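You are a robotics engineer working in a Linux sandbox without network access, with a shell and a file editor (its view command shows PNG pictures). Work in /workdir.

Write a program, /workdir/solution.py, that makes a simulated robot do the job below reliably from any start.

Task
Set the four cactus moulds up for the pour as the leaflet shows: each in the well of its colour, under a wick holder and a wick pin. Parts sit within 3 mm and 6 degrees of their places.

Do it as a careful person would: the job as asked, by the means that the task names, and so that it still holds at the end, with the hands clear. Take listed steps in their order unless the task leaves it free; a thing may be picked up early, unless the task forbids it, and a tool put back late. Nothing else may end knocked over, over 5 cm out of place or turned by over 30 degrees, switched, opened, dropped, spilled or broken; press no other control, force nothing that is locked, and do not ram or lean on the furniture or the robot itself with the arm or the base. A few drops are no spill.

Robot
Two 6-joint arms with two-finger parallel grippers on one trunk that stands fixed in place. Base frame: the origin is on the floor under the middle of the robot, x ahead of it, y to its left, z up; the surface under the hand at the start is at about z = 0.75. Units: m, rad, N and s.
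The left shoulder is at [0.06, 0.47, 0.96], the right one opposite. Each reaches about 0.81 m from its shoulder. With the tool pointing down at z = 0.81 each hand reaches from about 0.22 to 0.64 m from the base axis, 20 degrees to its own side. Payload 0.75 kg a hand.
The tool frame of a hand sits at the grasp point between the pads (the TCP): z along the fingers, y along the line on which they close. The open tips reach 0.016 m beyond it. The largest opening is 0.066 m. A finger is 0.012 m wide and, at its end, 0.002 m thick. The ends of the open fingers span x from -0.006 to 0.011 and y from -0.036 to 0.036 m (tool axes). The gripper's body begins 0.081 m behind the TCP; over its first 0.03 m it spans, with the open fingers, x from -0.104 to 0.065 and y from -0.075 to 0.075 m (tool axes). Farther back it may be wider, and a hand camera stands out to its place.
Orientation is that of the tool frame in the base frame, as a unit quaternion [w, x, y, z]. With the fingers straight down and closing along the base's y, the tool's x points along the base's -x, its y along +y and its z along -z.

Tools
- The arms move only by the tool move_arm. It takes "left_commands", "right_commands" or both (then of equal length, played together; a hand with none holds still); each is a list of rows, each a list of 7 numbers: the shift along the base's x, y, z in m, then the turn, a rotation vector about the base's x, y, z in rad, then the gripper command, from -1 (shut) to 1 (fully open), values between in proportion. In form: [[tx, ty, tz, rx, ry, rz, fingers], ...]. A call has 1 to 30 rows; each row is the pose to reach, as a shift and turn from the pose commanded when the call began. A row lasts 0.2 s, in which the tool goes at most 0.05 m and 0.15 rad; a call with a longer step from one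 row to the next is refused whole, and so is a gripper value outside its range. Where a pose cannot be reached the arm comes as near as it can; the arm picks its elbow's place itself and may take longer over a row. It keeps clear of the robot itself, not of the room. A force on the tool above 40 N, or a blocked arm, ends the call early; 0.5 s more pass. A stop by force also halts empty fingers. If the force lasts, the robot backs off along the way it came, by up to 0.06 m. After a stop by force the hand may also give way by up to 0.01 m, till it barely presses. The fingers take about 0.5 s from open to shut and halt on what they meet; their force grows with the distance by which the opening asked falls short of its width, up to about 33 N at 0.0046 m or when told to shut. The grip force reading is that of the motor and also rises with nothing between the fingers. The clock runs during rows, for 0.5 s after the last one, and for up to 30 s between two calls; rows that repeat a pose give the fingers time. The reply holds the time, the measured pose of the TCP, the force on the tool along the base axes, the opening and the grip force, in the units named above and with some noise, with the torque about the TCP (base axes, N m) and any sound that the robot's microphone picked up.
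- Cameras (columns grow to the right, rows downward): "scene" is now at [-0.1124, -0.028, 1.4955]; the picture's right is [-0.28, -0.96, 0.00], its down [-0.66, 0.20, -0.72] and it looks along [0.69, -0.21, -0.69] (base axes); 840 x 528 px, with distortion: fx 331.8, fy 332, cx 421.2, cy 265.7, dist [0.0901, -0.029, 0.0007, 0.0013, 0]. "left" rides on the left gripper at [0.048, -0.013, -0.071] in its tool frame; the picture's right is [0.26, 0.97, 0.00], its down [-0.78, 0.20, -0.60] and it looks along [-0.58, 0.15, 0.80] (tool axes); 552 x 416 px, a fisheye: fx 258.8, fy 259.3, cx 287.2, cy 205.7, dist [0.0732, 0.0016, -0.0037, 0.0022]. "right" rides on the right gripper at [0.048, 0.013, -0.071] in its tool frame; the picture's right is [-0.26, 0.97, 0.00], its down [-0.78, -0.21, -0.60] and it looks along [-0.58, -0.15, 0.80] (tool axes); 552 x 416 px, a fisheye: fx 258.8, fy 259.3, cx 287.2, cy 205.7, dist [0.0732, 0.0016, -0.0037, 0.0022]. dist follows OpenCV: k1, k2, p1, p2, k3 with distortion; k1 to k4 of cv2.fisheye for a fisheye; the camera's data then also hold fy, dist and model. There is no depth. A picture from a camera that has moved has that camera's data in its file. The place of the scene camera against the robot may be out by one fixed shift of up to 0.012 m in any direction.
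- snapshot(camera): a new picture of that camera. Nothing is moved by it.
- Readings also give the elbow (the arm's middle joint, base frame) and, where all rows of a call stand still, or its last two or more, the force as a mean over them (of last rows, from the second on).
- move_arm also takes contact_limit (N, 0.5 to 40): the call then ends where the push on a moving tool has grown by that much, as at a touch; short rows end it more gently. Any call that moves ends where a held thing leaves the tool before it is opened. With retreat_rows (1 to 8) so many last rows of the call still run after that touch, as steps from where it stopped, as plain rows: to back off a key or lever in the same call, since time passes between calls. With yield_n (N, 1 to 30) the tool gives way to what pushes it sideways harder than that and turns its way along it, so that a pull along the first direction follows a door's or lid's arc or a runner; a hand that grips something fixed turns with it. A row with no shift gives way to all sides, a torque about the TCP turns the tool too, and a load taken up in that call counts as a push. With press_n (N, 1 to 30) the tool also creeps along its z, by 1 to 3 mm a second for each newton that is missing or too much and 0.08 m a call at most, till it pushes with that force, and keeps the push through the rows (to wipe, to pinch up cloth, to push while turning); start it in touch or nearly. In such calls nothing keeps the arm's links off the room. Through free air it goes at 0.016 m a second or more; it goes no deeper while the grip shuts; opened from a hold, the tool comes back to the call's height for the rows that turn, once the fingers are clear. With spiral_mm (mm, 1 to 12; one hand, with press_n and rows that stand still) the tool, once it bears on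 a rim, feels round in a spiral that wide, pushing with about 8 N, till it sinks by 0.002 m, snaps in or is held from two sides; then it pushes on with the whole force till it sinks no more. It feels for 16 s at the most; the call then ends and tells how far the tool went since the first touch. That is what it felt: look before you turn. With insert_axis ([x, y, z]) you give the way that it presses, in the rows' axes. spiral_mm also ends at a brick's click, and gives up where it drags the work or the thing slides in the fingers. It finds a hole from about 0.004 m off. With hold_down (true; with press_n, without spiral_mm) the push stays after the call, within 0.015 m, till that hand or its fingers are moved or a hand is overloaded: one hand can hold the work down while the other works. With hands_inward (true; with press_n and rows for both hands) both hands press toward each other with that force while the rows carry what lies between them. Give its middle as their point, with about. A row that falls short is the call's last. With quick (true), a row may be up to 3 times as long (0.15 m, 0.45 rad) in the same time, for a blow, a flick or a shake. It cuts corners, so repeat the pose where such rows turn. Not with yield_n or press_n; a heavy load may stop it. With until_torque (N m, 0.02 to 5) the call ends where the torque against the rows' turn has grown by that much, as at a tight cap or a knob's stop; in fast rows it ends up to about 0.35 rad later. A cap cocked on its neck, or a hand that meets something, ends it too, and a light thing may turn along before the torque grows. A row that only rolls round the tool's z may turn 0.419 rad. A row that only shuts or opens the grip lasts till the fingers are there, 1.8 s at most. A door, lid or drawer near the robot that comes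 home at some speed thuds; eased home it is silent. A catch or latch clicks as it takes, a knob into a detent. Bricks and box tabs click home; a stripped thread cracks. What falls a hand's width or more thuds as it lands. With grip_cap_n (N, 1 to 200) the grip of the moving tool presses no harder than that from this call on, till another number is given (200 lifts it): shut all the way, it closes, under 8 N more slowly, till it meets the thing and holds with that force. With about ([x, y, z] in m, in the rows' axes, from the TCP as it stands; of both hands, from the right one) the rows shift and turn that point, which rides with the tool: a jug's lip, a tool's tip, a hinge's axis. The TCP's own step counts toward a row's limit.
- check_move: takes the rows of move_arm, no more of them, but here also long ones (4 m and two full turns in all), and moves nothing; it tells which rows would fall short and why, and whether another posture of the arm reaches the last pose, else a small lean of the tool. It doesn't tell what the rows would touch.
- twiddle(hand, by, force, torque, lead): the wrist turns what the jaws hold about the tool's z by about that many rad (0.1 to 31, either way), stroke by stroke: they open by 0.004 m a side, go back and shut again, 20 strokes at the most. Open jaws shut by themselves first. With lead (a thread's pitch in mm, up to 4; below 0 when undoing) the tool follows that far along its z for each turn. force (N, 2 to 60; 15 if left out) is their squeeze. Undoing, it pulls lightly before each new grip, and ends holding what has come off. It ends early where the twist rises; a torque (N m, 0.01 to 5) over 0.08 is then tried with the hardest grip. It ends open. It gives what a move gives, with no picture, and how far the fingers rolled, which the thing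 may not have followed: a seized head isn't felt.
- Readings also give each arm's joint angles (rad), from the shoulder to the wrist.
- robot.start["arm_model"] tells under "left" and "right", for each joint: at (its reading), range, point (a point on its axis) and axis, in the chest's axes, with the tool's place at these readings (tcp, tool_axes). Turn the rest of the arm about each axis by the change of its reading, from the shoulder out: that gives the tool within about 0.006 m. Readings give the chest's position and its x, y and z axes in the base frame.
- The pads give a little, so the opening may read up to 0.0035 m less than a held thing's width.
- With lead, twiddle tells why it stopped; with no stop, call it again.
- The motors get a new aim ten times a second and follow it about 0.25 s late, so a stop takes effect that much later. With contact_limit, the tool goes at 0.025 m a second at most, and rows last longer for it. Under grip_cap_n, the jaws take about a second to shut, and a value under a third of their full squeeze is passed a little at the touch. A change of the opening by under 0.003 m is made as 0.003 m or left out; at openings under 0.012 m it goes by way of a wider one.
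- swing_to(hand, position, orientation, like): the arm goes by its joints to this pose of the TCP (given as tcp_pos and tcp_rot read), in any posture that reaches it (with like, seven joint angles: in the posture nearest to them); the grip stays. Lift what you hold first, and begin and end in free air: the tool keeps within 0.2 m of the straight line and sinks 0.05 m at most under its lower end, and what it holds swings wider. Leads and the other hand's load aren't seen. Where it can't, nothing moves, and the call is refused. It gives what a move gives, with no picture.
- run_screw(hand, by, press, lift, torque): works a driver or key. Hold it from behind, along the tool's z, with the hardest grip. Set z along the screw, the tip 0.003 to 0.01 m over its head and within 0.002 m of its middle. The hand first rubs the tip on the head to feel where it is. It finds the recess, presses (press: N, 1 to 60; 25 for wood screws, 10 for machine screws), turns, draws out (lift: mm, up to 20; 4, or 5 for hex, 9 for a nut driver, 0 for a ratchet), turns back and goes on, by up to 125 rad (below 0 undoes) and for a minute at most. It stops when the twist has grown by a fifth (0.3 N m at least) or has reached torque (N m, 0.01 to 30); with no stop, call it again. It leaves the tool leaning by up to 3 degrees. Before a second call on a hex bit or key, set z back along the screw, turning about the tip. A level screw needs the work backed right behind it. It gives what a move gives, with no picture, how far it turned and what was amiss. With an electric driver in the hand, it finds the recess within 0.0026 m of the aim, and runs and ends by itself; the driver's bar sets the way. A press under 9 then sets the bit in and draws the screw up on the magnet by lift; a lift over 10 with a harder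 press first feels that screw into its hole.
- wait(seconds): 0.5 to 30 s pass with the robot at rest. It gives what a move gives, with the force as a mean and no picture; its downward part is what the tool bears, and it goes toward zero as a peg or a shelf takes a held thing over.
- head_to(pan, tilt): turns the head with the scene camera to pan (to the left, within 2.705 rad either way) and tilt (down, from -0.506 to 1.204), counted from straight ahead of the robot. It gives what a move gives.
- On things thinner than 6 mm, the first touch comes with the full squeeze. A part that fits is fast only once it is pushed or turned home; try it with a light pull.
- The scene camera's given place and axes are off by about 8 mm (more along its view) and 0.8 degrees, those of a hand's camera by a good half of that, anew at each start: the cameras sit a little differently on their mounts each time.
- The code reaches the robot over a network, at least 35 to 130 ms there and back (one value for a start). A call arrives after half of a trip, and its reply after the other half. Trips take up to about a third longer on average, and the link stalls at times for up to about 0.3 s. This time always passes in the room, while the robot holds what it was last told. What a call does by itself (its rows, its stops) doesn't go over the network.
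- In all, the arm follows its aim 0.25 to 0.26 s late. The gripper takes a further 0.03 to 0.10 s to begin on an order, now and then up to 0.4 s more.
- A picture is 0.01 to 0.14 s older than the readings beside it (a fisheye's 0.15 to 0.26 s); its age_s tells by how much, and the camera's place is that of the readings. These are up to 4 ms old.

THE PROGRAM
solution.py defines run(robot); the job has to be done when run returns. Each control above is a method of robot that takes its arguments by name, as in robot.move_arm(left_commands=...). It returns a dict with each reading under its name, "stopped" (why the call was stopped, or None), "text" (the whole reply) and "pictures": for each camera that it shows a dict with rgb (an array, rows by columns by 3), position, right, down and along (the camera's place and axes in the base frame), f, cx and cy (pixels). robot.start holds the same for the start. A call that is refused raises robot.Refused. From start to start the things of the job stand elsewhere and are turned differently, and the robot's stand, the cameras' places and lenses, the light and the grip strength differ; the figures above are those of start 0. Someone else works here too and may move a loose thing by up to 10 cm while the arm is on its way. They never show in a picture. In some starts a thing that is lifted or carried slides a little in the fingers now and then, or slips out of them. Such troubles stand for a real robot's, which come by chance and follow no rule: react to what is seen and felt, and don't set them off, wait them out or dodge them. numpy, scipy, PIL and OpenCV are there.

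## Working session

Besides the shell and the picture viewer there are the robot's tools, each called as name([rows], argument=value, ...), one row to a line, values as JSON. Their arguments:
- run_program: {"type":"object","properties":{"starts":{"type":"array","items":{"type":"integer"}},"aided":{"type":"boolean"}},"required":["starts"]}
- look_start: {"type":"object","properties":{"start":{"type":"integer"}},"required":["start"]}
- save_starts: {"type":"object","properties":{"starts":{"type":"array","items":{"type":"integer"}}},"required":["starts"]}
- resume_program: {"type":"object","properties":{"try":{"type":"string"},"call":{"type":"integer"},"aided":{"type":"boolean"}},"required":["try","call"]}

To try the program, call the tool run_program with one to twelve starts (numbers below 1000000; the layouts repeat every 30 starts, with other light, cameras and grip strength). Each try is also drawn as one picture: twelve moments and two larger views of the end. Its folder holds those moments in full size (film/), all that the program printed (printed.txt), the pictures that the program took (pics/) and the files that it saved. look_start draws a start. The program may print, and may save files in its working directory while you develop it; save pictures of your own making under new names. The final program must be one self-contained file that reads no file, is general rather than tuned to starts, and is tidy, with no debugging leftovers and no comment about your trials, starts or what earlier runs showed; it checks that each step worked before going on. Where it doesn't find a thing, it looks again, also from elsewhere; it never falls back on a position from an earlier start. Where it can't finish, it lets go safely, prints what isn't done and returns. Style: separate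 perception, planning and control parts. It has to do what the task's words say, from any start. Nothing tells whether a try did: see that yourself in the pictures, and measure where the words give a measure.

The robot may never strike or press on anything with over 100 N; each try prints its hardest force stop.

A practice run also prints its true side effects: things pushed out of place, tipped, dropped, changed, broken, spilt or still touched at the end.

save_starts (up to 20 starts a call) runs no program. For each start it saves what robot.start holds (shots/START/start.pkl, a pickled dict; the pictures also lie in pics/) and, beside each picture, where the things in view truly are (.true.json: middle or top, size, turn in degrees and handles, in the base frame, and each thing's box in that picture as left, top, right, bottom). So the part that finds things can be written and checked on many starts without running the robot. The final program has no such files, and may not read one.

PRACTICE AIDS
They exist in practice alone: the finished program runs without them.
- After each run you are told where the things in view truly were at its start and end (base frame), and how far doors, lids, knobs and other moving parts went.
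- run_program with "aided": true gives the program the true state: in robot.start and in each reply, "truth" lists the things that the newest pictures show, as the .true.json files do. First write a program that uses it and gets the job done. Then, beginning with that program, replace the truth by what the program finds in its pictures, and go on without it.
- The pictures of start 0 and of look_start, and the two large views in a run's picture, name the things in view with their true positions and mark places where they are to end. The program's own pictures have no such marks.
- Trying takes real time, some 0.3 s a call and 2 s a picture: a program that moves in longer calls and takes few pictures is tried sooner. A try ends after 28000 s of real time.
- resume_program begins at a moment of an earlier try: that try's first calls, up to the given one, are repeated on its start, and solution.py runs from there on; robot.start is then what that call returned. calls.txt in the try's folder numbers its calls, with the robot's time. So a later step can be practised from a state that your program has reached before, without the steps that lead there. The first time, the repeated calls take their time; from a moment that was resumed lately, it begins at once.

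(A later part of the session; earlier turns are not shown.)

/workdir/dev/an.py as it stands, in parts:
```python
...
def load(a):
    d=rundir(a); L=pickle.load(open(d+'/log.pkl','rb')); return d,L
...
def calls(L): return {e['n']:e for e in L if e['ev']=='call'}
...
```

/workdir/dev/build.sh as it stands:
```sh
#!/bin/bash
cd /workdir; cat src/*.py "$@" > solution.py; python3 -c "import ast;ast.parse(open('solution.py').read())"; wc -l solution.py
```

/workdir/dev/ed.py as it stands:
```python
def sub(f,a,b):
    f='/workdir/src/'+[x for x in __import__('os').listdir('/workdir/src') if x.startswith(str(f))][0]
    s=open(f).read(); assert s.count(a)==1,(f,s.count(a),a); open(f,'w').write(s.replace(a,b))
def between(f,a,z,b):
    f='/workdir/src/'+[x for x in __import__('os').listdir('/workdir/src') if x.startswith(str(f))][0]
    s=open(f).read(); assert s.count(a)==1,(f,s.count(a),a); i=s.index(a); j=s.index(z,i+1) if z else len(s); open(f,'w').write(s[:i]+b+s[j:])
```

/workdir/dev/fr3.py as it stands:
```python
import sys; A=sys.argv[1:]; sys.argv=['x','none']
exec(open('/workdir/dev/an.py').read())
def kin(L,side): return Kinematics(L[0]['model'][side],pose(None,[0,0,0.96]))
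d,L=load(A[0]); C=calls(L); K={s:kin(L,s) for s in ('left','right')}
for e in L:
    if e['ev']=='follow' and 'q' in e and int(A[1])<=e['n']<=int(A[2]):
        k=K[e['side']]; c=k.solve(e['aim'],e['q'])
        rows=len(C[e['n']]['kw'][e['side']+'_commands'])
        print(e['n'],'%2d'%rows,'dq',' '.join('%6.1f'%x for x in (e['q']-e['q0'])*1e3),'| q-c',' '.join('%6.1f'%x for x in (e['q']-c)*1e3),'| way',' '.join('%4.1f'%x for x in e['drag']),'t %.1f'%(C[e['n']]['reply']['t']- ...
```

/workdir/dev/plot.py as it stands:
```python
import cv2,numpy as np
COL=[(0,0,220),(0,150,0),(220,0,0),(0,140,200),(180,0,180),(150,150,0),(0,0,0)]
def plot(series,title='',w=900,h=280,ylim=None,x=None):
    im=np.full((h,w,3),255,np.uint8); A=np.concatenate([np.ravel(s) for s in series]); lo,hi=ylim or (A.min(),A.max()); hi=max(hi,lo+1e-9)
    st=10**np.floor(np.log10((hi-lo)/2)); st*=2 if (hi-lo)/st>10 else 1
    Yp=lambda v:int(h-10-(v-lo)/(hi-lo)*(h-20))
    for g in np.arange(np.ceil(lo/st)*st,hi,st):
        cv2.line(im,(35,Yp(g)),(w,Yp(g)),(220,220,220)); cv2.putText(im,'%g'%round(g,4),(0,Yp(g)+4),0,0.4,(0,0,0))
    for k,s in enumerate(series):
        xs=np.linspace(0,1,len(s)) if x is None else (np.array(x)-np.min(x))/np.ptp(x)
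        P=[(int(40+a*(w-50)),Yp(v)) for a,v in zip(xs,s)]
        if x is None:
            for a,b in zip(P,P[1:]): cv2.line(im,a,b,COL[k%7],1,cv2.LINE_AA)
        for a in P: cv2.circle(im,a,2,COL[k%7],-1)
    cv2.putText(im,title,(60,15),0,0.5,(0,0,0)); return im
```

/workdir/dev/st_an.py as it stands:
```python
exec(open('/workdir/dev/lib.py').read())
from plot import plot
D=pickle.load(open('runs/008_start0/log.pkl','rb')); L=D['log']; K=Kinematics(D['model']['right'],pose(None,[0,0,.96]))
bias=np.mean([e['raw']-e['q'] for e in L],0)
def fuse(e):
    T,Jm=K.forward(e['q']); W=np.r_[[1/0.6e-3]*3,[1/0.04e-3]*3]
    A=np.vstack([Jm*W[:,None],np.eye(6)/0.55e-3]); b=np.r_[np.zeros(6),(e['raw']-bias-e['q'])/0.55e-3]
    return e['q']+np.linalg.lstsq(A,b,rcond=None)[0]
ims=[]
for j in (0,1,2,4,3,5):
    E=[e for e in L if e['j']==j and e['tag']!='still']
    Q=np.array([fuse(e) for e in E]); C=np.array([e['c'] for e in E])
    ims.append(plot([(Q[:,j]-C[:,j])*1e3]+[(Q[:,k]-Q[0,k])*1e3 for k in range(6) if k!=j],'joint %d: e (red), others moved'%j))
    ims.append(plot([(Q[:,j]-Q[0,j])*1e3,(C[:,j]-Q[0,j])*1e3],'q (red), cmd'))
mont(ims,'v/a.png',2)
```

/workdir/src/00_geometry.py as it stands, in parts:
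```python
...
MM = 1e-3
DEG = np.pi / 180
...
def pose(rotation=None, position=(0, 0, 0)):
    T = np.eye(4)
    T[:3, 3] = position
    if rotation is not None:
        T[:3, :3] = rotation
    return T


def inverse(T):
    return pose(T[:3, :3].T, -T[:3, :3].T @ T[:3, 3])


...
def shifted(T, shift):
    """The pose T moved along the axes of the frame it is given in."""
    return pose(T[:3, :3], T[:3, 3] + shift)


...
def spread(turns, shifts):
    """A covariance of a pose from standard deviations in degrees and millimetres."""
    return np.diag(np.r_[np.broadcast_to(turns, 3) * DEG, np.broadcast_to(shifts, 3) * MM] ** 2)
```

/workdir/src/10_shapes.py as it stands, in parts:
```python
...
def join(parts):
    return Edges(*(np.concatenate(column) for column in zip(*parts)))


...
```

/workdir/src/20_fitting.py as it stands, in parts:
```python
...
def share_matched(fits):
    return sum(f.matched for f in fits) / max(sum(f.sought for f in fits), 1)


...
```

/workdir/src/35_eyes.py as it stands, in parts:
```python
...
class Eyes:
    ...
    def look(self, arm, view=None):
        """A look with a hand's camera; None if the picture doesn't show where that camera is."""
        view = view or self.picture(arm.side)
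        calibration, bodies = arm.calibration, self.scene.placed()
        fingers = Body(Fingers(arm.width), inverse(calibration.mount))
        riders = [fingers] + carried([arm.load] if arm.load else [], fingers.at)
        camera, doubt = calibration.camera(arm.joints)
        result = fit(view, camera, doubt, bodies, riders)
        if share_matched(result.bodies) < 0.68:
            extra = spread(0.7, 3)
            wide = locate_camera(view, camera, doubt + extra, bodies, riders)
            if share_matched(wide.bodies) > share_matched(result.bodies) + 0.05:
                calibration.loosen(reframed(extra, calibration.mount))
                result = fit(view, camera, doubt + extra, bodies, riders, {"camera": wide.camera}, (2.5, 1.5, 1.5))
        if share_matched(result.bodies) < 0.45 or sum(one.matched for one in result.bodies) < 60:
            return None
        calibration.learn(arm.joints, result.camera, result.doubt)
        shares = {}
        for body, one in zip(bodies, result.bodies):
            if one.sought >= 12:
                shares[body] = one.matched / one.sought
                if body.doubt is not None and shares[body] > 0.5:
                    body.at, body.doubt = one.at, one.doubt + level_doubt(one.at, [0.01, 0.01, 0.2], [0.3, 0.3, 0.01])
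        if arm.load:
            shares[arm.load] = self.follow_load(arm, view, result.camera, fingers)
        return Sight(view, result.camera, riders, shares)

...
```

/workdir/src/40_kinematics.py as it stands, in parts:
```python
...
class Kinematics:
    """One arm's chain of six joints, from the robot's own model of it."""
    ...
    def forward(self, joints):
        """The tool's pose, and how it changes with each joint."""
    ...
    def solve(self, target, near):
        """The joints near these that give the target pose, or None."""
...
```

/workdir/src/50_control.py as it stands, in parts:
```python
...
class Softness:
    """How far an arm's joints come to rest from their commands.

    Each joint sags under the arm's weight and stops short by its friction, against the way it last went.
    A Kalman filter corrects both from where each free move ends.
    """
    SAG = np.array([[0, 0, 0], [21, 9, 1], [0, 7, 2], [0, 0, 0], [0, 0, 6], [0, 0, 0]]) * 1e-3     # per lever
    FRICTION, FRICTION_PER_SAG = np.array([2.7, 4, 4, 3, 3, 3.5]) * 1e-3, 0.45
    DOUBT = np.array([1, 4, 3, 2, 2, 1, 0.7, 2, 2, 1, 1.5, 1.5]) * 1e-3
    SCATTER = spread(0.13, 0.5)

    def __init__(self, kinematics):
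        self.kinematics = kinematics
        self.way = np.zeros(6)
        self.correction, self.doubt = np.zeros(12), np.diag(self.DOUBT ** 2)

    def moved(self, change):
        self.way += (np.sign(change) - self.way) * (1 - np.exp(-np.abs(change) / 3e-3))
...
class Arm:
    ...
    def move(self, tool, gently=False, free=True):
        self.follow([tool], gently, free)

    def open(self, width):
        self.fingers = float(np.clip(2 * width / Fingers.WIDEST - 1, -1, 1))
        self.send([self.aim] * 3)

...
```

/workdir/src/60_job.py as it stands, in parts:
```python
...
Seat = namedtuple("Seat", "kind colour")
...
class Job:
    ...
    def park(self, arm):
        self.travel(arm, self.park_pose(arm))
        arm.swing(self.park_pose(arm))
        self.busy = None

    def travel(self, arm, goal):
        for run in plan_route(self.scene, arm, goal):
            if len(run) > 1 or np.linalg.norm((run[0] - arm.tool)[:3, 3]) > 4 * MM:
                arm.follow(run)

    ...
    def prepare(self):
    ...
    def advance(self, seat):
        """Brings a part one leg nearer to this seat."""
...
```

```bash
cd /workdir; sed -i "s/,'t %.1f'%(C\[e\['n'\]\]\['reply'\]\['t'\]-C\[e\['n'\]-1\]\['reply'\]\['t'\]))/)/" dev/fr3.py; python3 dev/fr3.py 014_start17 63 106; python3 dev/fr3.py 013_start17 50 88
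```

```text
63  6 dq   -0.6  -46.0  -78.6    3.4  121.5   -7.4 | q-c    1.0   40.8   19.2    0.8   -4.3   -2.9 | way -0.6 -1.0 -1.0  1.0  1.0 -1.0
64 16 dq -422.0 -563.1  995.9  151.5 -412.0 -516.8 | q-c    3.6   29.5    2.0   -5.9    1.9    7.2 | way -1.0 -1.0  1.0  1.0 -1.0 -1.0
65  5 dq   -0.4   59.5   32.9   11.7  -93.5  -18.2 | q-c    2.3    7.4    0.6   -7.1   -1.3    7.4 | way -1.0  1.0  1.0  1.0 -1.0 -1.0
67  6 dq    5.0   24.8   -4.3  -12.6   -1.2   13.5 | q-c   -2.9    9.8   10.9    1.6    0.7   -5.6 | way  0.7  1.0 -0.6 -1.0 -0.9  1.0
69  5 dq    0.2    9.1    6.1    2.1  -25.4    0.8 | q-c   -2.9    6.9    6.1   -1.5   -7.1    3.3 | way  0.7  1.0  0.5  0.1 -1.0 -0.2
71  8 dq    1.1  -24.4  -11.7   -7.7   35.9    7.4 | q-c   -1.6   34.0   12.1   -1.3   -2.0   -3.4 | way  0.7 -1.0 -1.0 -0.9  1.0  0.9
73  5 dq    1.1   13.7    0.4    8.2  -11.6  -11.8 | q-c    1.5   10.3   -1.9   -1.3    0.4   -1.8 | way  0.1  1.0  0.6  0.8 -1.0 -0.9
75  6 dq   -0.4    7.8   14.1    3.4  -19.7   -7.1 | q-c    1.4    5.4    2.9   -0.2   -1.0   -7.6 | way -0.3  1.0  1.0  0.9 -1.0 -0.4
77  7 dq   -0.1  -22.7  -11.8   -7.8   36.3    9.0 | q-c    0.2   34.7   11.4   -1.6   -0.5   -2.0 | way -0.3 -1.0 -0.9 -0.7  1.0  0.9
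79  5 dq   -0.2   11.4    0.2    1.1  -18.0    3.4 | q-c    2.1    6.1    1.8   -2.3   -0.4   -2.9 | way -0.6  1.0  0.3  0.1 -1.0  1.0
81  6 dq    0.2   14.2    7.8    1.9  -11.8   -1.6 | q-c    3.0    6.6    0.4   -3.7    4.8    3.5 | way -0.7  1.0  1.0  0.7 -1.0 -0.5
83  8 dq   -0.6  -30.3   -9.9   -8.0   38.0   10.6 | q-c    0.9   28.4   14.0   -1.7   -1.1   -0.5 | way -0.7 -1.0 -1.0 -0.8  1.0  0.9
85  6 dq   -0.1   17.3    4.3    6.7  -29.4  -10.1 | q-c    3.0    6.5    1.2   -4.8   -2.5    3.5 | way -0.8  1.0  0.7  0.9 -1.0 -1.0
87  6 dq   -0.6   11.0    9.9   11.9  -16.5  -10.5 | q-c    2.2    4.7    4.4    4.9   -2.0   -4.7 | way -0.9  1.0  1.0  1.0 -1.0 -1.0
89  8 dq   -0.4  -27.0   -4.5   -4.5   31.4    6.2 | q-c    1.8   30.6   19.0    2.5   -6.7   -5.4 | way -0.9 -1.0 -0.9 -0.8  1.0  0.9
91  5 dq   -1.0   17.0   -3.2   -4.4  -10.1    2.9 | q-c    1.2    6.9   14.4    2.8    0.8   -4.1 | way -0.9  1.0 -1.0 -1.0 -0.9  1.0
93  5 dq    0.1   12.3    0.2    2.1  -16.3   -4.5 | q-c   -0.8    6.5    1.7    2.6    2.8   -4.8 | way -0.2  1.0  0.4 -0.7 -1.0  0.3
95  7 dq    0.3  -22.8  -13.0  -10.3   39.4    7.7 | q-c    0.6   33.3   11.2   -3.1    3.3   -3.2 | way -0.2 -1.0 -1.0 -1.0  1.0  0.9
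97  6 dq    1.2   10.4    9.2    7.6  -21.4   -2.9 | q-c    0.1    7.7   -1.7   -0.4    4.0   -2.4 | way  0.0  0.9  1.0  0.8 -1.0  0.1
99  6 dq   -1.3   12.2    7.5    5.7  -17.6   -4.9 | q-c   -2.4    6.1    1.0    6.3    2.9   -6.6 | way  0.2  1.0  1.0  0.2 -1.0  0.2
101  7 dq    0.6   25.0    5.3    3.7  -30.1   -1.9 | q-c   -2.3    7.9   -1.8    4.2    4.6    0.2 | way  0.5  1.0  1.0  0.0 -1.0 -0.4
103  5 dq   -0.3    9.5    4.7    2.3  -14.0   -3.2 | q-c   -3.6    7.9   -0.9    4.0    4.7    0.2 | way  0.6  1.0  1.0 -0.3 -1.0 -0.8
106 13 dq    1.3  -58.2  -25.2  -12.0   84.7   16.7 | q-c   -0.8   33.8   10.3    4.4    2.1   -5.5 | way  0.6 -1.0 -1.0 -1.0  1.0  1.0
50 13 dq  238.5  530.4 -816.6  -90.0  399.6  549.0 | q-c   -1.6    5.4   14.3    5.1   -1.9   -7.3 | way  1.0  1.0 -1.0 -1.0  1.0  1.0
52  8 dq   -0.1   16.6   26.9   -3.1  -47.0    1.4 | q-c    2.1    8.8   -2.9   -0.2    7.0   -2.9 | way  0.1  1.0  1.0 -0.8 -1.0  1.0
54  5 dq   -0.5    5.0   12.0    1.2  -21.3    5.5 | q-c    4.6    6.7    1.1   -7.6    4.2   -1.7 | way -0.6  1.0  1.0  0.8 -1.0  1.0
56  8 dq   -2.6    7.0   14.0    6.1  -52.8   -3.2 | q-c    3.0   -2.4   -9.9   -4.1   -1.0    3.6 | way -0.8  1.0  1.0  1.0 -1.0 -0.6
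57 10 dq   -1.7  -28.3  -31.3    3.6   85.5   -5.1 | q-c    1.3   33.4   10.3    2.3    1.5   -4.2 | way -0.8 -1.0 -1.0  0.4  1.0 -0.4
59  7 dq   -2.3  -44.5  108.9   10.5 -151.9  -10.0 | q-c    4.5   30.7   -0.1   -5.4    4.5    1.0 | way -0.9 -1.0  1.0  1.0 -1.0 -1.0
61  6 dq   -4.5    1.0   13.0    9.3  -25.8    2.8 | q-c    2.5    9.7   -5.1   -0.9    6.9   -5.2 | way -1.0  0.5  1.0  1.0 -1.0  0.7
63  7 dq   -1.6  -15.1  -12.3    1.1   35.2    6.7 | q-c    2.2   33.0   12.2   -0.2    1.5   -3.4 | way -1.0 -1.0 -1.0  0.5  1.0  1.0
65  5 dq   -1.2    4.9   12.9    2.0  -30.4    3.7 | q-c    3.1    7.5   -1.1   -5.6    0.3    3.7 | way -1.0  0.8  1.0  0.9 -1.0  0.2
67  6 dq   -0.5   10.9   15.0    6.3  -20.8   -0.4 | q-c    3.1    7.6    1.4   -3.6    1.8    4.2 | way -1.0  1.0  1.0  1.0 -1.0 -0.6
69  8 dq   -1.4  -26.0   -8.8   -3.4   24.9   11.7 | q-c    2.4   30.9   17.8   -4.4   -6.3    1.5 | way -1.0 -1.0 -1.0  0.4  1.0  0.9
71  5 dq   -0.6    3.0   11.8    3.0  -23.5   -0.6 | q-c   -1.6    9.0   -2.7   -1.6    7.5   -3.8 | way -0.0  0.7  1.0  0.7 -1.0  0.9
73  6 dq    0.6   12.0   10.4   -0.2  -24.4    2.0 | q-c   -2.9   10.5   -7.2    0.6    9.7   -6.8 | way  0.6  1.0  1.0 -0.0 -1.0  1.0
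75  8 dq    1.6  -26.5   -7.1   -5.3   27.9   15.2 | q-c   -2.5   29.4   15.3   -0.9   -3.4   -1.4 | way  0.8 -1.0 -0.9 -0.6  1.0  1.0
77  6 dq    0.5    5.7   17.4    5.2  -30.3    7.4 | q-c   -1.6    7.5    2.0   -1.9    1.5    1.1 | way  0.9  0.8  1.0  0.6 -1.0  1.0
79  5 dq    0.3   11.3    6.5   -0.2  -19.7   -0.1 | q-c   -1.7    8.8   -3.9   -0.0    6.8    0.5 | way  0.9  1.0  1.0  0.1 -1.0  0.2
81  8 dq   -0.1    8.1   14.2    0.6  -51.1    0.1 | q-c   -2.1   -3.5  -12.1   -2.9    2.4   -2.3 | way  0.9  1.0  1.0  0.5 -1.0  0.4
82 10 dq   -0.3  -37.1  -16.4    1.1   73.5    5.2 | q-c   -2.3   26.1   22.0    4.1  -10.2   -4.0 | way  0.9 -1.0 -1.0 -0.3  1.0  0.9
84  6 dq    0.4   11.6    2.3    0.2  -20.4   10.0 | q-c    1.2    5.3    3.2   -4.1   -1.5    3.5 | way  0.3  1.0  0.2  0.4 -1.0  1.0
86  6 dq    0.9   10.2   14.7    3.7  -21.3    0.6 | q-c    4.7    5.4    2.9   -4.2   -4.2    4.0 | way -0.4  1.0  1.0  0.9 -1.0 -0.2
88  8 dq   -2.6  -17.2  -21.8    1.4   48.8    6.3 | q-c    3.2   30.0   16.6   -0.2   -4.4    0.3 | way -0.8 -1.0 -1.0  0.5  1.0  0.7
```

```bash
cd /workdir; tail -32 dev/exp_st.py; echo ------; tail -30 dev/exp_sk2.py; echo -----; cat dev/st_an2.py; ls runs/00[5-9]* runs/010*; python3 - <<'E'
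import sys; sys.argv=['x','none']
exec(open('/workdir/dev/an.py').read())
d,L=load('014_start17'); C=calls(L)
print(C[69]['kw'],C[69]['reply']['text'][:900])
E
```

```text
        sig=np.clip(np.diff(Q,axis=0)/np.diff(np.r_[0,u])[:,None]/0.3e-3,-1,1)
        C=list(Q[1:]-b+d*sig); drive=C[-1]; C+=[drive]*hold
        if relax: C+=[q1-b]
        s.send(C)
        z=s.joints-drive
        for j in range(6):
            s.cov[j][0,0]+=(0.03*np.linalg.norm(q1-q0)*[.3,1,1,.3,.5,.3][j])**2+(0.2e-3)**2; s.cov[j][1,1]+=(0.1e-3)**2
            if abs(sig[-1][j])==1:
                H=np.array([1,-sig[-1][j]]); Kk=s.cov[j]@H/(H@s.cov[j]@H+(1.2e-3)**2)
                s.state[j]+=Kk*(z[j]-H@s.state[j]); s.cov[j]-=np.outer(Kk,H@s.cov[j])
        s.log.append(dict(tag=tag,q0=q0,q1=q1,q=s.joints,raw=s.raw,C=np.array(C),sig=sig[-1],state=s.state.copy(),target=target,read=s.read,t=s.reply['t'],force=s.reply[s.side+'_force'],stopped=s.reply['stopped']))
    def snap(s):
        p=s.robot.snapshot(camera=s.side)['pictures'][s.side]; s.log[-1]['pic']=dict(p)
DOWN=np.diag([-1.,1,-1])
def run(robot):
    S=[np.array(t['centre']) for t in robot.start['truth'] if t['name']=='mould stand'][0]
    l=Drive(robot,'left'); l.swing(pose(DOWN,[0.33,0.42,1.0]))
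    a=Drive(robot,'right'); a.swing(pose(DOWN,[S[0],S[1]-0.08,0.9]))
    c=a.kin.solve(a.aim,a.joints); log=[]
    def step(j,d,tag,n=1):
        nonlocal c
        C=[c+np.eye(6)[j]*d*(i+1)/n for i in range(n)]; c=C[-1]; a.send(C)
        log.append(dict(tag=tag,j=j,d=d,c=c.copy(),q=a.joints,raw=a.raw,read=a.read,t=a.reply['t'],f=a.reply['right_force'],m=a.reply['right_moment'],elbow=a.reply['right_elbow']))
    for i in range(4): step(0,0,'still')
    for j,pre in ((0,8),(1,34),(2,26),(4,14),(3,6),(5,8)):
        for sg in (1,-1):
            step(j,sg*pre*1e-3,'pre',5)
            for i in range(12): step(j,sg*1e-3,'1')
            for i in range(4): step(j,sg*4e-3,'4')
            for i in range(3): step(j,sg*4e-3,'4slow',6)
        step(j,pre*0.4e-3,'centre',5)
    pickle.dump(dict(log=log,S=S,model=robot.start['arm_model']),open('log.pkl','wb'))
------
                s.state[j]+=Kk*(z[j]-H@s.state[j]); s.cov[j]-=np.outer(Kk,H@s.cov[j])
        s.log.append(dict(tag=tag,q0=q0,q1=q1,q=s.joints,raw=s.raw,C=np.array(C),sig=sig[-1],state=s.state.copy(),target=target,read=s.read,t=s.reply['t'],force=s.reply[s.side+'_force'],stopped=s.reply['stopped']))
    def snap(s):
        p=s.robot.snapshot(camera=s.side)['pictures'][s.side]; s.log[-1]['pic']=dict(p)
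DOWN=np.diag([-1.,1,-1])
def run(robot):
    S=[np.array(t['centre']) for t in robot.start['truth'] if t['name']=='mould stand'][0]
    l=Drive(robot,'left'); l.swing(pose(DOWN,[0.33,0.42,1.0]))
    T=pose(turn(Y*-10*DEG)@DOWN,[S[0],S[1]-0.06,0.88])
    a=Drive(robot,'right'); a.swing(T); log=[]; rng=np.random.default_rng(0)
    dd=np.array([3,15,8,2,3,3])*1e-3
    for name in ['same','same hold','swing same','swing','tiny','limit','slowend','quick','split','split same']:
        for i in range(10):
            U=shifted(T,rng.normal(0,1e-3,3)*('same' not in name)); q=a.kin.solve(U,a.joints); qu=a.kin.solve(shifted(U,Z*12*1e-3),q)
            back=qu-q+np.array([5,0,0,-12,0,10])*1e-3; sg=np.sign(back)*(np.abs(back)>2e-3)
            top=q+back+2*dd*sg; mid=q+back; up=[(top+q)/2,top,top,mid]
            if name=='same': a.send(up+[(mid+q)/2,q,q])
            if name=='same hold': a.send(up+[(mid+q)/2,q]+[q]*10)
            if 'swing' in name: a.send(up); a.swing(U)
            if name=='tiny': a.send(up+[(mid+q)/2,q]+[q+rng.normal(0,2e-4,6) for _ in range(8)]+[q])
            if name=='limit': a.send(up); a.send([(mid+q)/2,q,q],contact_limit=40)
            if name=='slowend': a.send(up+[q+back*0.65**k for k in range(1,12)]+[q])
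            if name=='quick': a.send(up+[q,q],quick=True)
            if 'split' in name: a.send(up); a.send([q])
            log.append(dict(tag=name,c=q,q=a.joints,raw=a.raw,read=a.read,U=U,t=a.reply['t']))
    pickle.dump(dict(log=log,S=S,model=robot.start['arm_model']),open('log.pkl','wb'))
    np.set_printoptions(precision=2,suppress=True,linewidth=200)
    for tag in dict.fromkeys(e['tag'] for e in log):
        E=[e for e in log if e['tag']==tag]
        print(tag,'pos sd',np.std([e['read'][:3,3]-e['U'][:3,3] for e in E],0)*1e3,'e sd',np.std([e['raw']-e['c'] for e in E],0)*1e3,'mean',np.mean([e['raw']-e['c'] for e in E],0)*1e3)
-----
exec(open('/workdir/dev/st_an.py').read().split('ims=[]')[0])
ims=[]
for j in (0,1,2,4,3,5):
    E=[e for e in L if e['j']==j and e['tag']!='still']
    Q=np.array([fuse(e) for e in E]); C=np.array([e['c'] for e in E]); tau=[]
    for e in E:
        T,Jm=K.forward(e['q']); R=T[:3,:3]; tau.append(Jm.T@np.r_[R.T@e['m'],R.T@e['f']])
    tau=np.array(tau); ee=(Q-C)[:,j]*1e3
    k=np.polyfit(ee,tau[:,j],1); print(j,'Nm/rad',k[0]*1e3,'zero at',-k[1]/k[0])
    ims.append(plot([ee,(tau[:,j]-k[1])/k[0]],'joint %d: e (red), from torque'%j))
mont(ims,'v/a.png',2)
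runs/005_start0:
calls.txt
film
film.png
log.pkl
pics
printed.txt
solution.py

runs/006_start0:
calls.txt
film
film.png
log.pkl
pics
printed.txt
solution.py

runs/006_start1:
calls.txt
film
film.png
log.pkl
pics
printed.txt
solution.py

runs/006_start3:
calls.txt
film
film.png
log.pkl
pics
printed.txt
solution.py

runs/007_start0:
calls.txt
film
film.png
log.pkl
pics
printed.txt
solution.py

runs/007_start3:
calls.txt
film
film.png
log.pkl
pics
printed.txt
solution.py

runs/008_start0:
calls.txt
film
film.png
log.pkl
pics
printed.txt
solution.py

runs/009_start0:
calls.txt
film
film.png
log.pkl
pics
printed.txt
solution.py

runs/010_start0:
calls.txt
film
film.png
log.pkl
pics
printed.txt
solution.py
{'right_commands': [[-0.0008493636170267549, -0.0003542513952479176, -0.0028568269301287863, -0.0007563524499555857, 0.0026685141994422213, 0.0018170900697646337, -1.0], [-0.0017637681170059039, -0.00048139250679751777, -0.006273331803439697, -0.0010994367575373788, 0.004461930905607299, 0.0030197521067323687, -1.0], [-0.002015670397115865, -0.00046331782908537456, -0.007812095579984968, -0.0010541213398478266, 0.004812580803271498, 0.0034689422728774585, -1.0], [-0.002015670377010337, -0.0004633178194281551, -0.007812095574610933, -0.001054121339843245, 0.0048125808032718235, 0.003468942272876502, -1.0], [-0.002015670377010337, -0.0004633178194281551, -0.007812095574610933, -0.001054121339843245, 0.0048125808032718235, 0.003468942272876502, -1.0]], 'contact_limit': 30} t: 118.6
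left_tcp_pos: [0.2986, 0.5201, 1.0264]
left_tcp_rot: [-0.006, -0.001, 1.0, -0.002]
left_force: [0.3, -0.2, 0.4]
left_mean force: [0.05, 0.05, -0.26]
left_moment: [-0.03, 0.01, -0.01]
left_gripper_width: 0.066
left_gripper_force: 0.0
left_joint angles: [-0.208, -0.365, 0.0, 2.054, 0.002, 1.466, -0.208]
left_elbow: [0.0091, 0.459, 1.2611]
right_tcp_pos: [0.4668, -0.259, 0.8328]
right_tcp_rot: [0.11, -0.397, 0.91, 0.04]
right_force: [0.7, 0.5, 1.3]
right_mean force: [0.53, 0.36, 0.58]
right_moment: [-0.04, 0.08, 0.03]
right_gripper_width: 0.0461
right_gripper_force: 10.0
right_joint angles: [0.447, 0.417, 0.0, 1.808, 0.11, 0.696, -0.454]
right_elbow: [0.219, -0.394, 1.21]
right joints allow a turn about the tool's z of: [3.491, -2.618]
chest position: [0.0, -0.0, 0.9602]
chest axes: [[1.0, 0.0, 0.0], [0.0, 1.0, 0.0], [0.0, 0.0, 1.0]]
head pan, tilt: [-0.15, 0.949]
```

```bash
cd /workdir; cat > dev/fr4.py <<'E'
import sys; A=sys.argv[1:]; sys.argv=['x','none']
exec(open('/workdir/dev/an.py').read())
from plot import plot
def kin(L,side): return Kinematics(L[0]['model'][side],pose(None,[0,0,0.96]))
d,L=load(A[0]); C=calls(L); K={s:kin(L,s) for s in ('left','right')}; R_=[]
for e in L:
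    if e['ev']=='follow' and 'q' in e and int(A[1])<=e['n']<=int(A[2]):
        h=e['side']; k=K[h]; c=k.solve(e['aim'],e['q']); r=C[e['n']]['reply']; T,J=k.forward(e['q']); R=T[:3,:3]
        tau=J.T@np.r_[R.T@r[h+'_moment'],R.T@r[h+'_mean force']]
        raw=np.array(r[h+'_joint angles'])[k.USED]
        print(e['n'],'q-c',' '.join('%6.1f'%x for x in (e['q']-c)*1e3),'| tau',' '.join('%5.2f'%x for x in tau),'| raw-q',' '.join('%5.1f'%x for x in (raw-e['q'])*1e3))
        R_.append(np.r_[(e['q']-c)*1e3,tau])
R_=np.array(R_); print([ '%.2f'%np.corrcoef(R_[:,j],R_[:,6+j])[0,1] for j in range(6)])
E
python3 dev/fr4.py 014_start17 65 104
```

```text
65 q-c    2.3    7.4    0.6   -7.1   -1.3    7.4 | tau  0.11 -0.29 -0.44  0.08 -0.12  0.01 | raw-q  -0.2  -0.4  -0.9   1.5   1.9  -2.3
67 q-c   -2.9    9.8   10.9    1.6    0.7   -5.6 | tau -0.15  0.38  1.06 -0.02  0.54  0.02 | raw-q  -0.2  -1.2   2.4   0.1  -0.9   1.2
69 q-c   -2.9    6.9    6.1   -1.5   -7.1    3.3 | tau  0.06 -0.26 -0.31  0.00 -0.05 -0.02 | raw-q  -0.4  -1.3  -0.7  -1.9   1.4   0.4
71 q-c   -1.6   34.0   12.1   -1.3   -2.0   -3.4 | tau -0.14  1.09  0.65 -0.02  0.01  0.03 | raw-q   0.5  -0.9   1.0  -1.3   0.5   2.0
73 q-c    1.5   10.3   -1.9   -1.3    0.4   -1.8 | tau -0.14 -0.22 -0.09 -0.04 -0.02  0.01 | raw-q  -0.6  -0.6   0.7  -0.5   0.1  -0.2
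75 q-c    1.4    5.4    2.9   -0.2   -1.0   -7.6 | tau -0.04 -0.22 -0.36 -0.02 -0.10 -0.01 | raw-q  -0.2  -1.4   1.6  -0.9  -1.1   2.0
77 q-c    0.2   34.7   11.4   -1.6   -0.5   -2.0 | tau -0.19  1.14  0.73 -0.08  0.08  0.01 | raw-q  -0.1   0.3  -0.7  -2.1   1.5   1.0
79 q-c    2.1    6.1    1.8   -2.3   -0.4   -2.9 | tau  0.03 -0.35 -0.36  0.01 -0.06 -0.01 | raw-q   0.1  -1.1  -0.8  -1.2   1.5   1.6
81 q-c    3.0    6.6    0.4   -3.7    4.8    3.5 | tau  0.03 -0.32 -0.01  0.01  0.04 -0.01 | raw-q  -0.1  -1.4   0.3  -1.1  -2.7   1.2
83 q-c    0.9   28.4   14.0   -1.7   -1.1   -0.5 | tau -0.14  0.68  0.10 -0.01 -0.09  0.01 | raw-q   0.5  -1.0   0.3  -2.0   1.3   2.6
85 q-c    3.0    6.5    1.2   -4.8   -2.5    3.5 | tau -0.07 -0.41 -0.40 -0.02 -0.06 -0.00 | raw-q   0.5  -0.3  -1.0   0.2   1.8   0.7
87 q-c    2.2    4.7    4.4    4.9   -2.0   -4.7 | tau -0.01 -0.16 -0.08 -0.04 -0.01 -0.03 | raw-q   1.2  -1.3   0.1  -2.7   2.3   2.2
89 q-c    1.8   30.6   19.0    2.5   -6.7   -5.4 | tau -0.05  1.19  0.60 -0.01 -0.04  0.02 | raw-q   1.6  -0.3   0.5  -4.2   0.8   2.9
91 q-c    1.2    6.9   14.4    2.8    0.8   -4.1 | tau -0.09  0.29  1.02 -0.06  0.59 -0.00 | raw-q   0.6   0.7  -1.3  -2.9   1.9   2.1
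93 q-c   -0.8    6.5    1.7    2.6    2.8   -4.8 | tau  0.09 -0.30 -0.21 -0.01  0.03 -0.04 | raw-q   0.5  -1.6   0.4  -2.0   0.2   3.6
95 q-c    0.6   33.3   11.2   -3.1    3.3   -3.2 | tau  0.04  1.21  0.76  0.02  0.05  0.04 | raw-q   0.2  -1.8   0.4  -1.7  -0.2   0.9
97 q-c    0.1    7.7   -1.7   -0.4    4.0   -2.4 | tau -0.03 -0.29 -0.20 -0.01 -0.07  0.00 | raw-q  -1.0  -1.2   0.2   2.7  -1.8  -3.2
99 q-c   -2.4    6.1    1.0    6.3    2.9   -6.6 | tau  0.18 -0.26 -0.29  0.05 -0.03 -0.00 | raw-q   0.3  -1.3  -0.3  -1.0  -0.3  -0.3
101 q-c   -2.3    7.9   -1.8    4.2    4.6    0.2 | tau  0.08 -0.27 -0.25 -0.01  0.00 -0.03 | raw-q  -0.3  -0.3  -0.6  -1.7   0.9  -1.3
103 q-c   -3.6    7.9   -0.9    4.0    4.7    0.2 | tau -0.14 -0.73 -0.55 -0.06 -0.05 -0.02 | raw-q   0.0  -0.8   1.7  -2.0  -1.1  -0.1
['-0.01', '0.93', '0.81', '-0.31', '0.14', '-0.06']
```

```bash
cd /workdir; for r in 007_start0 008_start0 009_start0 010_start0; do echo == $r; head -c 1800 runs/$r/printed.txt; done; python3 - <<'E'
import pickle,numpy as np
np.set_printoptions(precision=1,suppress=True,linewidth=200)
for r in ('008_start0','009_start0','010_start0'):
    D=pickle.load(open('/workdir/runs/%s/log.pkl'%r,'rb')); L=D['log']; print(r,list(dict.fromkeys(str(e['tag']) for e in L))[:14])
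    if L[0]['tag']=='same':
        for e in L[:20]: print(e['tag'],(e['raw']-e['c'])*1e3,(e['read'][:3,3]-e['U'][:3,3])*1e3)
E
```

```text
== 007_start0
creep [-0.8  1.  -2.8  2.1 -2.2 -1.8]
creep [-1.1 -0.6 -0.7  3.1 -2.1 -4.4]
creep [-0.2 -0.3 -0.8  0.3  1.  -0.7]
== 008_start0
== 009_start0
h12 n1 pos sd [0.55 0.63 0.58] e sd [1.28 2.46 3.55 1.72 4.6  3.33] mean [-1.29  1.41  6.42 -0.1  -1.1  -1.42]
h12 n2 pos sd [0.71 0.47 0.85] e sd [1.61 1.76 2.45 1.83 2.55 3.99] mean [ 0.03  3.99  2.48  0.87  2.49 -0.35]
h12 n5 pos sd [0.31 0.51 0.67] e sd [0.98 1.65 2.37 1.17 1.81 2.69] mean [ 0.02  3.34  4.24 -0.34 -0.39  0.57]
h12x n1 pos sd [0.44 0.55 0.63] e sd [1.25 2.43 2.77 0.74 2.14 1.37] mean [ 0.67  4.75  0.46 -1.11  5.62  3.11]
h12x n2 pos sd [0.57 0.67 0.42] e sd [2.32 1.75 3.68 3.74 3.82 3.81] mean [ 2.12  5.78  0.17 -2.94  4.45  5.27]
h12x n5 pos sd [0.39 0.53 0.51] e sd [1.42 1.99 2.51 1.8  2.82 2.24] mean [ 2.88  5.94  0.4  -5.27  3.58  5.5 ]
h6x n1 pos sd [0.55 0.83 0.4 ] e sd [2.33 2.51 4.48 1.98 4.02 3.02] mean [ 0.96  4.12  1.41 -2.41  3.69  3.99]
h25x n2 pos sd [0.64 0.55 0.97] e sd [1.55 1.64 3.75 2.05 4.55 3.71] mean [ 2.5   5.09  0.33 -5.55  4.42  4.83]
h25 n3 pos sd [0.61 0.62 0.72] e sd [0.92 1.96 3.21 2.61 3.37 3.83] mean [-0.71  5.68  1.41  2.68  0.27 -3.8 ]
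h12xx n1 pos sd [0.58 0.55 0.76] e sd [1.18 2.48 4.21 1.5  4.05 2.52] mean [ 1.78  7.84 -2.24 -2.33  5.53  2.78]
== 010_start0
same pos sd [0.74 0.56 0.58] e sd [1.89 2.62 3.63 2.62 3.22 3.37] mean [ 2.91  4.76  0.89 -4.76  4.78  6.11]
same hold pos sd [0.59 0.63 0.73] e sd [1.55 2.1  1.9  1.56 1.19 2.66] mean [ 2.71  5.36  2.59 -4.26  2.28  5.81]
swing same pos sd [0.22 0.27 0.27] e sd [1.19 1.37 2.5  2.5  3.67 2.33] mean [ 3.41  4.26 -0.01 -6.26  5.48  6.51]
swing pos sd [0.34 0.2  0.32] e sd [1.51 1.85 2.85 3.16 2.97 2.5 ] mean [ 2.47  4.25  0.26 -4.71  5.02  5.61]
tiny pos sd [0.32 0.38 0.74] e sd [1.5  1.56 1.81 2.71 2.83 2.97] mean [ 2.    6.62  1.29 -3.91  4.24  2.81]
limit pos sd [0.4  0.31 0.41] e sd [0.89 1.06 1.58 1.94 2.47 1.37] mean [ 3.98  5.01  1.04 -5.44  3.8   8.06]
slowend pos sd [0.38 0.53 0.48] e sd [0.84 1.22 2.03 2.38 2.48 2.41] mean [ 2.54  7.28  0.7  -4.31  4.32  5.18]
quick pos sd [0.44 0.84 0.82] e sd [1.5  2.61 4.28 2.11 3.8  2.07] mean [ 1.73  5.39 -1.75 -1.63  5.9   3.11]
split pos sd [0.68 0.53 0.49] e sd [1.91 2.17 3.86 2.99 3.26 2.92] mean [ 3.89  5.99 -0.41 -4.48  4.82  6.39]
split same pos sd [0.83 0.49 0.6 ] e sd [1.95 3.48 5.47 2.79 4.3  3.05] mean [ 4.71  6.46 -3.51 -5.96  7.68  7.01]
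008_start0 ['still', 'pre', '1', '4', '4slow', 'centre']
009_start0 ['h12 n1', 'h12 n2', 'h12 n5', 'h12x n1', 'h12x n2', 'h12x n5', 'h6x n1', 'h25x n2', 'h25 n3', 'h12xx n1']
010_start0 ['same', 'same hold', 'swing same', 'swing', 'tiny', 'limit', 'slowend', 'quick', 'split', 'split same']
same [ 1.7 10.4 -3.4 -5.7  7.6  6.9] [-0.2 -0.3 -3.4]
same [ 3.7  6.4 -2.4 -5.7  3.6  6.9] [-1.  -0.2 -3.1]
same [ 3.7  4.4 -0.4 -5.7  3.6  8.9] [-1.5  0.  -2.3]
same [ 1.7  3.4  6.6 -5.7 -1.4  1.9] [-1.5 -1.7 -3.1]
same [-0.3  4.4 -0.4  1.3  5.6  1.9] [-1.  -0.7 -2.5]
same [ 6.7  4.4 -0.4 -7.7  9.6 10.9] [-2.6  0.3 -2.4]
same [ 1.7  6.4 -3.4 -1.7  9.6  1.9] [-0.5 -0.6 -2.1]
same [ 4.7  4.4  4.6 -7.7  3.6 10.9] [-2.4 -1.  -3.8]
same [ 1.7 -0.6  6.6 -3.7  2.6  6.9] [-2.1 -1.2 -1.9]
same [ 3.7  4.4  1.6 -5.7  3.6  3.9] [-1.6 -0.5 -2.5]
same hold [ 3.7  4.4  4.6 -3.7  0.6  5.9] [-1.9 -1.  -3.7]
same hold [-0.3  3.4  6.6 -1.7  2.6  1.9] [-2.  -2.1 -3.4]
same hold [ 4.7  8.4  1.6 -5.7  3.6 10.9] [-2.2 -0.5 -4.4]
same hold [ 1.7  4.4  1.6 -5.7  3.6  5.9] [-0.7 -1.3 -2.4]
same hold [ 3.7  4.4  1.6 -5.7  2.6  1.9] [-1.4 -0.3 -3. ]
same hold [ 3.7  6.4  1.6 -5.7  2.6  5.9] [-1.5  0.  -3.5]
same hold [ 4.7  1.4  3.6 -5.7  3.6  5.9] [-2.8 -0.2 -2. ]
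same hold [ 1.7  6.4  1.6 -1.7  0.6  3.9] [-1.4 -0.1 -4.1]
same hold [ 1.7  8.4 -0.4 -3.7  2.6  6.9] [-1.1 -0.2 -4.1]
same hold [ 1.7  6.4  3.6 -3.7  0.6  8.9] [-1.1 -0.6 -3.7]
```

```bash
cd /workdir; python3 - <<'E'
exec(open('/workdir/dev/ed.py').read())
sub(35,"        if share_matched(result.bodies) < 0.45 or sum(one.matched for one in result.bodies) < 60:\n","        if share_matched(result.bodies) < 0.45 and sum(one.sought for one in result.bodies) > 60:\n")
sub(35,"        if share_matched(result.bodies) < 0.68:\n","        if share_matched(result.bodies) < 0.68 and sum(one.sought for one in result.bodies) > 60:\n")
sub(50,"SCATTER = spread(0.13, 0.5)","SCATTER = spread(0.2, 0.6)")
E
cat > dev/x2.py <<'E'

_place = Job.place
def _probe(self, arm, where, option, entry):
    load = arm.load
    def tool_at(height, off):
        return shifted(where() @ option, Z * height + off) @ inverse(load.at)
    def state():
        T = inverse(where()) @ arm.tool @ load.at
        return "%5.1f %5.1f %5.1f tilt %5.1f %5.1f" % (*(T[:3, 3] * 1e3 ), *(T[:2, 2] / DEG))
    self.travel(arm, tool_at(entry + 22 * MM, 0))
    self.look(arm)
    sizes = {Mould: (1, 1.5, 2, 2.5), Holder: (1, 1.5, 2, 2.5), Pin: (1.5, 2.2, 3)}[type(load.shape)]
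    for size in sizes:
        for way in (X, -X, Y, -Y):
            off = way * size * MM
            arm.move(tool_at(entry + 9 * MM, off), gently=True)
            arm.move(tool_at(entry + 3 * MM, off), gently=True)
            a = state()
            arm.move(tool_at(entry - 7 * MM, off), gently=True, free=False)
            self.look(arm)
            print(type(load.shape).__name__[0], off[:2] * 1e3, a[:11], "->", state(), "(%.1f)" % (entry * 1e3 - 7))
            arm.move(shifted(arm.tool, Z * 24 * MM), gently=True, free=False)
            self.look(arm)
    _place(self, arm, where, option, entry)
Job.place = _probe
def _work(self):
    self.prepare()
    for kind in (Mould, Holder, Pin):
        self.advance(Seat(kind, "purple"))
    self.park(self.busy)
Job.work = _work
E
dev/build.sh dev/x2.py dev/hook.py
```

```text
1710 solution.py
```

run_program(starts=[28], aided=true)

```text
start 28: the program ran to its end; ended at 449 s after 271 calls; force stops 1, the hardest at 42 N; side effects: wick holder is still touched; mould purple is still touched; picture: runs/015_start28/film.png
truly, at the start (base frame, m): pink cactus mould middle [0.415, 0.135, 0.779], turned -90.0 degrees; three-hole wick holder middle [0.415, -0.38, 0.773], turned -90.0 degrees; wick pin middle [0.285, -0.34, 0.792], turned -90.0 degrees; blue cactus mould middle [0.315, 0.135, 0.779], turned -90.0 degrees; three-hole wick holder middle [0.415, -0.42, 0.773], turned -90.0 degrees; wick pin middle [0.285, -0.39, 0.792], turned -90.0 degrees; yellow cactus mould middle [0.415, 0.047, 0.779], turned -90.0 degrees; three-hole wick holder middle [0.415, -0.46, 0.773], turned -90.0 degrees; wick pin middle [0.285, -0.44, 0.792], turned -90.0 degrees; purple cactus mould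 middle [0.315, 0.047, 0.779], turned -90.0 degrees; three-hole wick holder middle [0.415, -0.5, 0.773], turned -90.0 degrees; wick pin middle [0.285, -0.49, 0.792], turned -90.0 degrees; mould stand middle [0.415, -0.17, 0.789], turned -90.0 degrees; cactus mould board middle [0.355, -0.17, 0.778], turned -90.0 degrees; seven-cup succulent mould middle [0.561, -0.213, 0.836], turned -80.0 degrees; kitchen scale tare button middle [0.539, -0.08, 0.769], slid to -0.0 (shut 0.0, open 0.002)
truly, at the end (base frame, m): pink cactus mould middle [0.416, 0.135, 0.779], turned -90.0 degrees; three-hole wick holder middle [0.422, -0.288, 0.823], turned -88.0 degrees; wick pin middle [0.286, -0.34, 0.792], turned -90.0 degrees; blue cactus mould middle [0.316, 0.135, 0.779], turned -90.0 degrees; three-hole wick holder middle [0.416, -0.42, 0.773], turned -90.0 degrees; wick pin middle [0.286, -0.39, 0.792], turned -90.0 degrees; yellow cactus mould middle [0.416, 0.047, 0.779], turned -90.0 degrees; three-hole wick holder middle [0.416, -0.46, 0.773], turned -90.0 degrees; wick pin middle [0.286, -0.44, 0.792], turned -90.0 degrees; purple cactus mould middle [0.422, -0.288, 0.787], turned -134.0 degrees; three-hole wick holder middle [0.416, -0.5, 0.773], turned -90.0 degrees; wick pin middle [0.286, -0.49, 0.792], turned -90.0 degrees; mould stand middle [0.419, -0.168, 0.789], turned -89.0 degrees; cactus mould board middle [0.356, -0.17, 0.778], turned -90.0 degrees; seven-cup succulent mould middle [0.561, -0.213, 0.836], turned -80.0 degrees; pink heart mould middle [0.584, -0.391, 0.756], turned -87.0 degrees
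truly, parts that move: kitchen scale tare button slides from 0 (shut) to 2 (open) mm: -0 at the start, -0 to -0 on the way, -0 at the end; tool case lid turns from 0 (shut) to 100 (open) degrees: -0 at the start, -0 to -0 on the way, -0 at the end
0.]   0.0  -0.1 ->  -0.3  -0.3   7.3 tilt  -0.1   0.1 (7.4)
M [0. 1.]   0.0   0.9 ->   0.2   0.8   7.0 tilt  -0.3  -0.2 (7.4)
M [-0. -1.]   0.3  -1.0 ->  -0.8  -1.6   5.9 tilt   0.1   0.1 (7.4)
M [1.5 0. ]   3.1   0.2 ->   1.7   0.1   7.6 tilt  -3.9  -1.5 (7.4)
M [-1.5 -0. ]   0.3   0.3 ->  -1.8   0.2   7.7 tilt  -0.2  -0.3 (7.4)
M [0.  1.5]   0.7   2.3 ->  -0.1   1.3   7.7 tilt   0.3   0.2 (7.4)
M [-0.  -1.5]  -1.9  -2.8 ->  -0.2  -2.1   8.4 tilt   2.2   0.6 (7.4)
M [2. 0.]   2.8  -0.0 ->   2.3  -0.3  10.1 tilt   0.4   0.0 (7.4)
M [-2. -0.]  -3.1  -1.0 ->  -1.7  -0.1   8.0 tilt   0.1   0.0 (7.4)
M [0. 2.]   0.7   3.1 ->  -1.7   1.6   6.6 tilt   0.4   0.1 (7.4)
M [-0. -2.]   0.5  -2.9 ->   0.7  -2.3   7.2 tilt  -0.1  -0.0 (7.4)
M [2.5 0. ]   3.3   1.3 ->   2.4   0.9   8.8 tilt  -3.7  -2.6 (7.4)
M [-2.5 -0. ]  -2.4   0.0 ->  -3.0   0.6   8.6 tilt   2.8   1.2 (7.4)
M [0.  2.5]  -0.0   2.8 ->  -0.4   2.7   9.2 tilt  -0.7  -0.5 (7.4)
M [-0.  -2.5]   0.4  -2.2 ->  -0.3  -2.4   7.8 tilt  -0.1  -0.1 (7.4)
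H [1. 0.]   0.9   1.2 ->   0.0   1.7  12.6 tilt   4.5   0.2 (4.0)
H [-1. -0.]  -0.4   0.8 ->  -1.5   1.1  11.2 tilt   3.0   0.1 (4.0)
H [0. 1.]  -0.2   1.3 ->  -1.0   2.1   9.9 tilt   3.6   0.0 (4.0)
H [-0. -1.]  -0.3  -0.3 ->  -0.5   0.6   3.0 tilt   0.3  -0.2 (4.0)
H [1.5 0. ]   1.4   0.5 ->   1.1   0.1   5.2 tilt   0.0  -0.0 (4.0)
H [-1.5 -0. ]  -2.1   0.6 ->  -2.5   0.2  13.5 tilt  -2.6   0.1 (4.0)
H [0.  1.5]   1.0   1.6 ->   0.2   1.5  14.1 tilt  -2.3  -0.3 (4.0)
H [-0.  -1.5]   0.1  -1.2 ->   1.2   0.4  11.4 tilt  -0.7  -0.7 (4.0)
H [2. 0.]   1.4  -0.5 ->   2.3   0.8  10.7 tilt  -0.5  -0.2 (4.0)
H [-2. -0.]  -1.1   0.2 ->   1.7   1.0  10.3 tilt  -0.9  -0.6 (4.0)
H [0. 2.]  -0.1   2.4 ->   0.1   1.6  14.7 tilt  -3.9  -0.0 (4.0)
H [-0. -2.]   0.8  -0.3 ->   1.2   0.4  13.6 tilt  -0.9  -0.6 (4.0)
H [2.5 0. ]   2.3   0.3 ->   2.1   1.0  14.1 tilt  -0.9  -0.4 (4.0)
H [-2.5 -0. ]   0.2   0.4 ->  -0.0   1.1  14.1 tilt  -1.5  -0.5 (4.0)
H [0.  2.5]   1.1   1.8 ->   0.8   2.0  15.7 tilt  -1.0   0.2 (4.0)
H [-0.  -2.5]   1.0  -0.4 ->   0.4   0.3  14.7 tilt  -0.8  -0.0 (4.0)
ion.py", line 1339, in send
    raise Mishap(f"the {self.side} arm stopped: {reply['stopped']}")
<run_path>.Mishap: the right arm stopped: stopped in row 7 (right hand): the force on the tool passed its limit at 42 N (the readings are from after the stop); the commanded pose is now the measured one

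calls 271 cpu 26 mishaps [(271, 'the right arm stopped: stopped in row 7 (right hand): the fo')]
```

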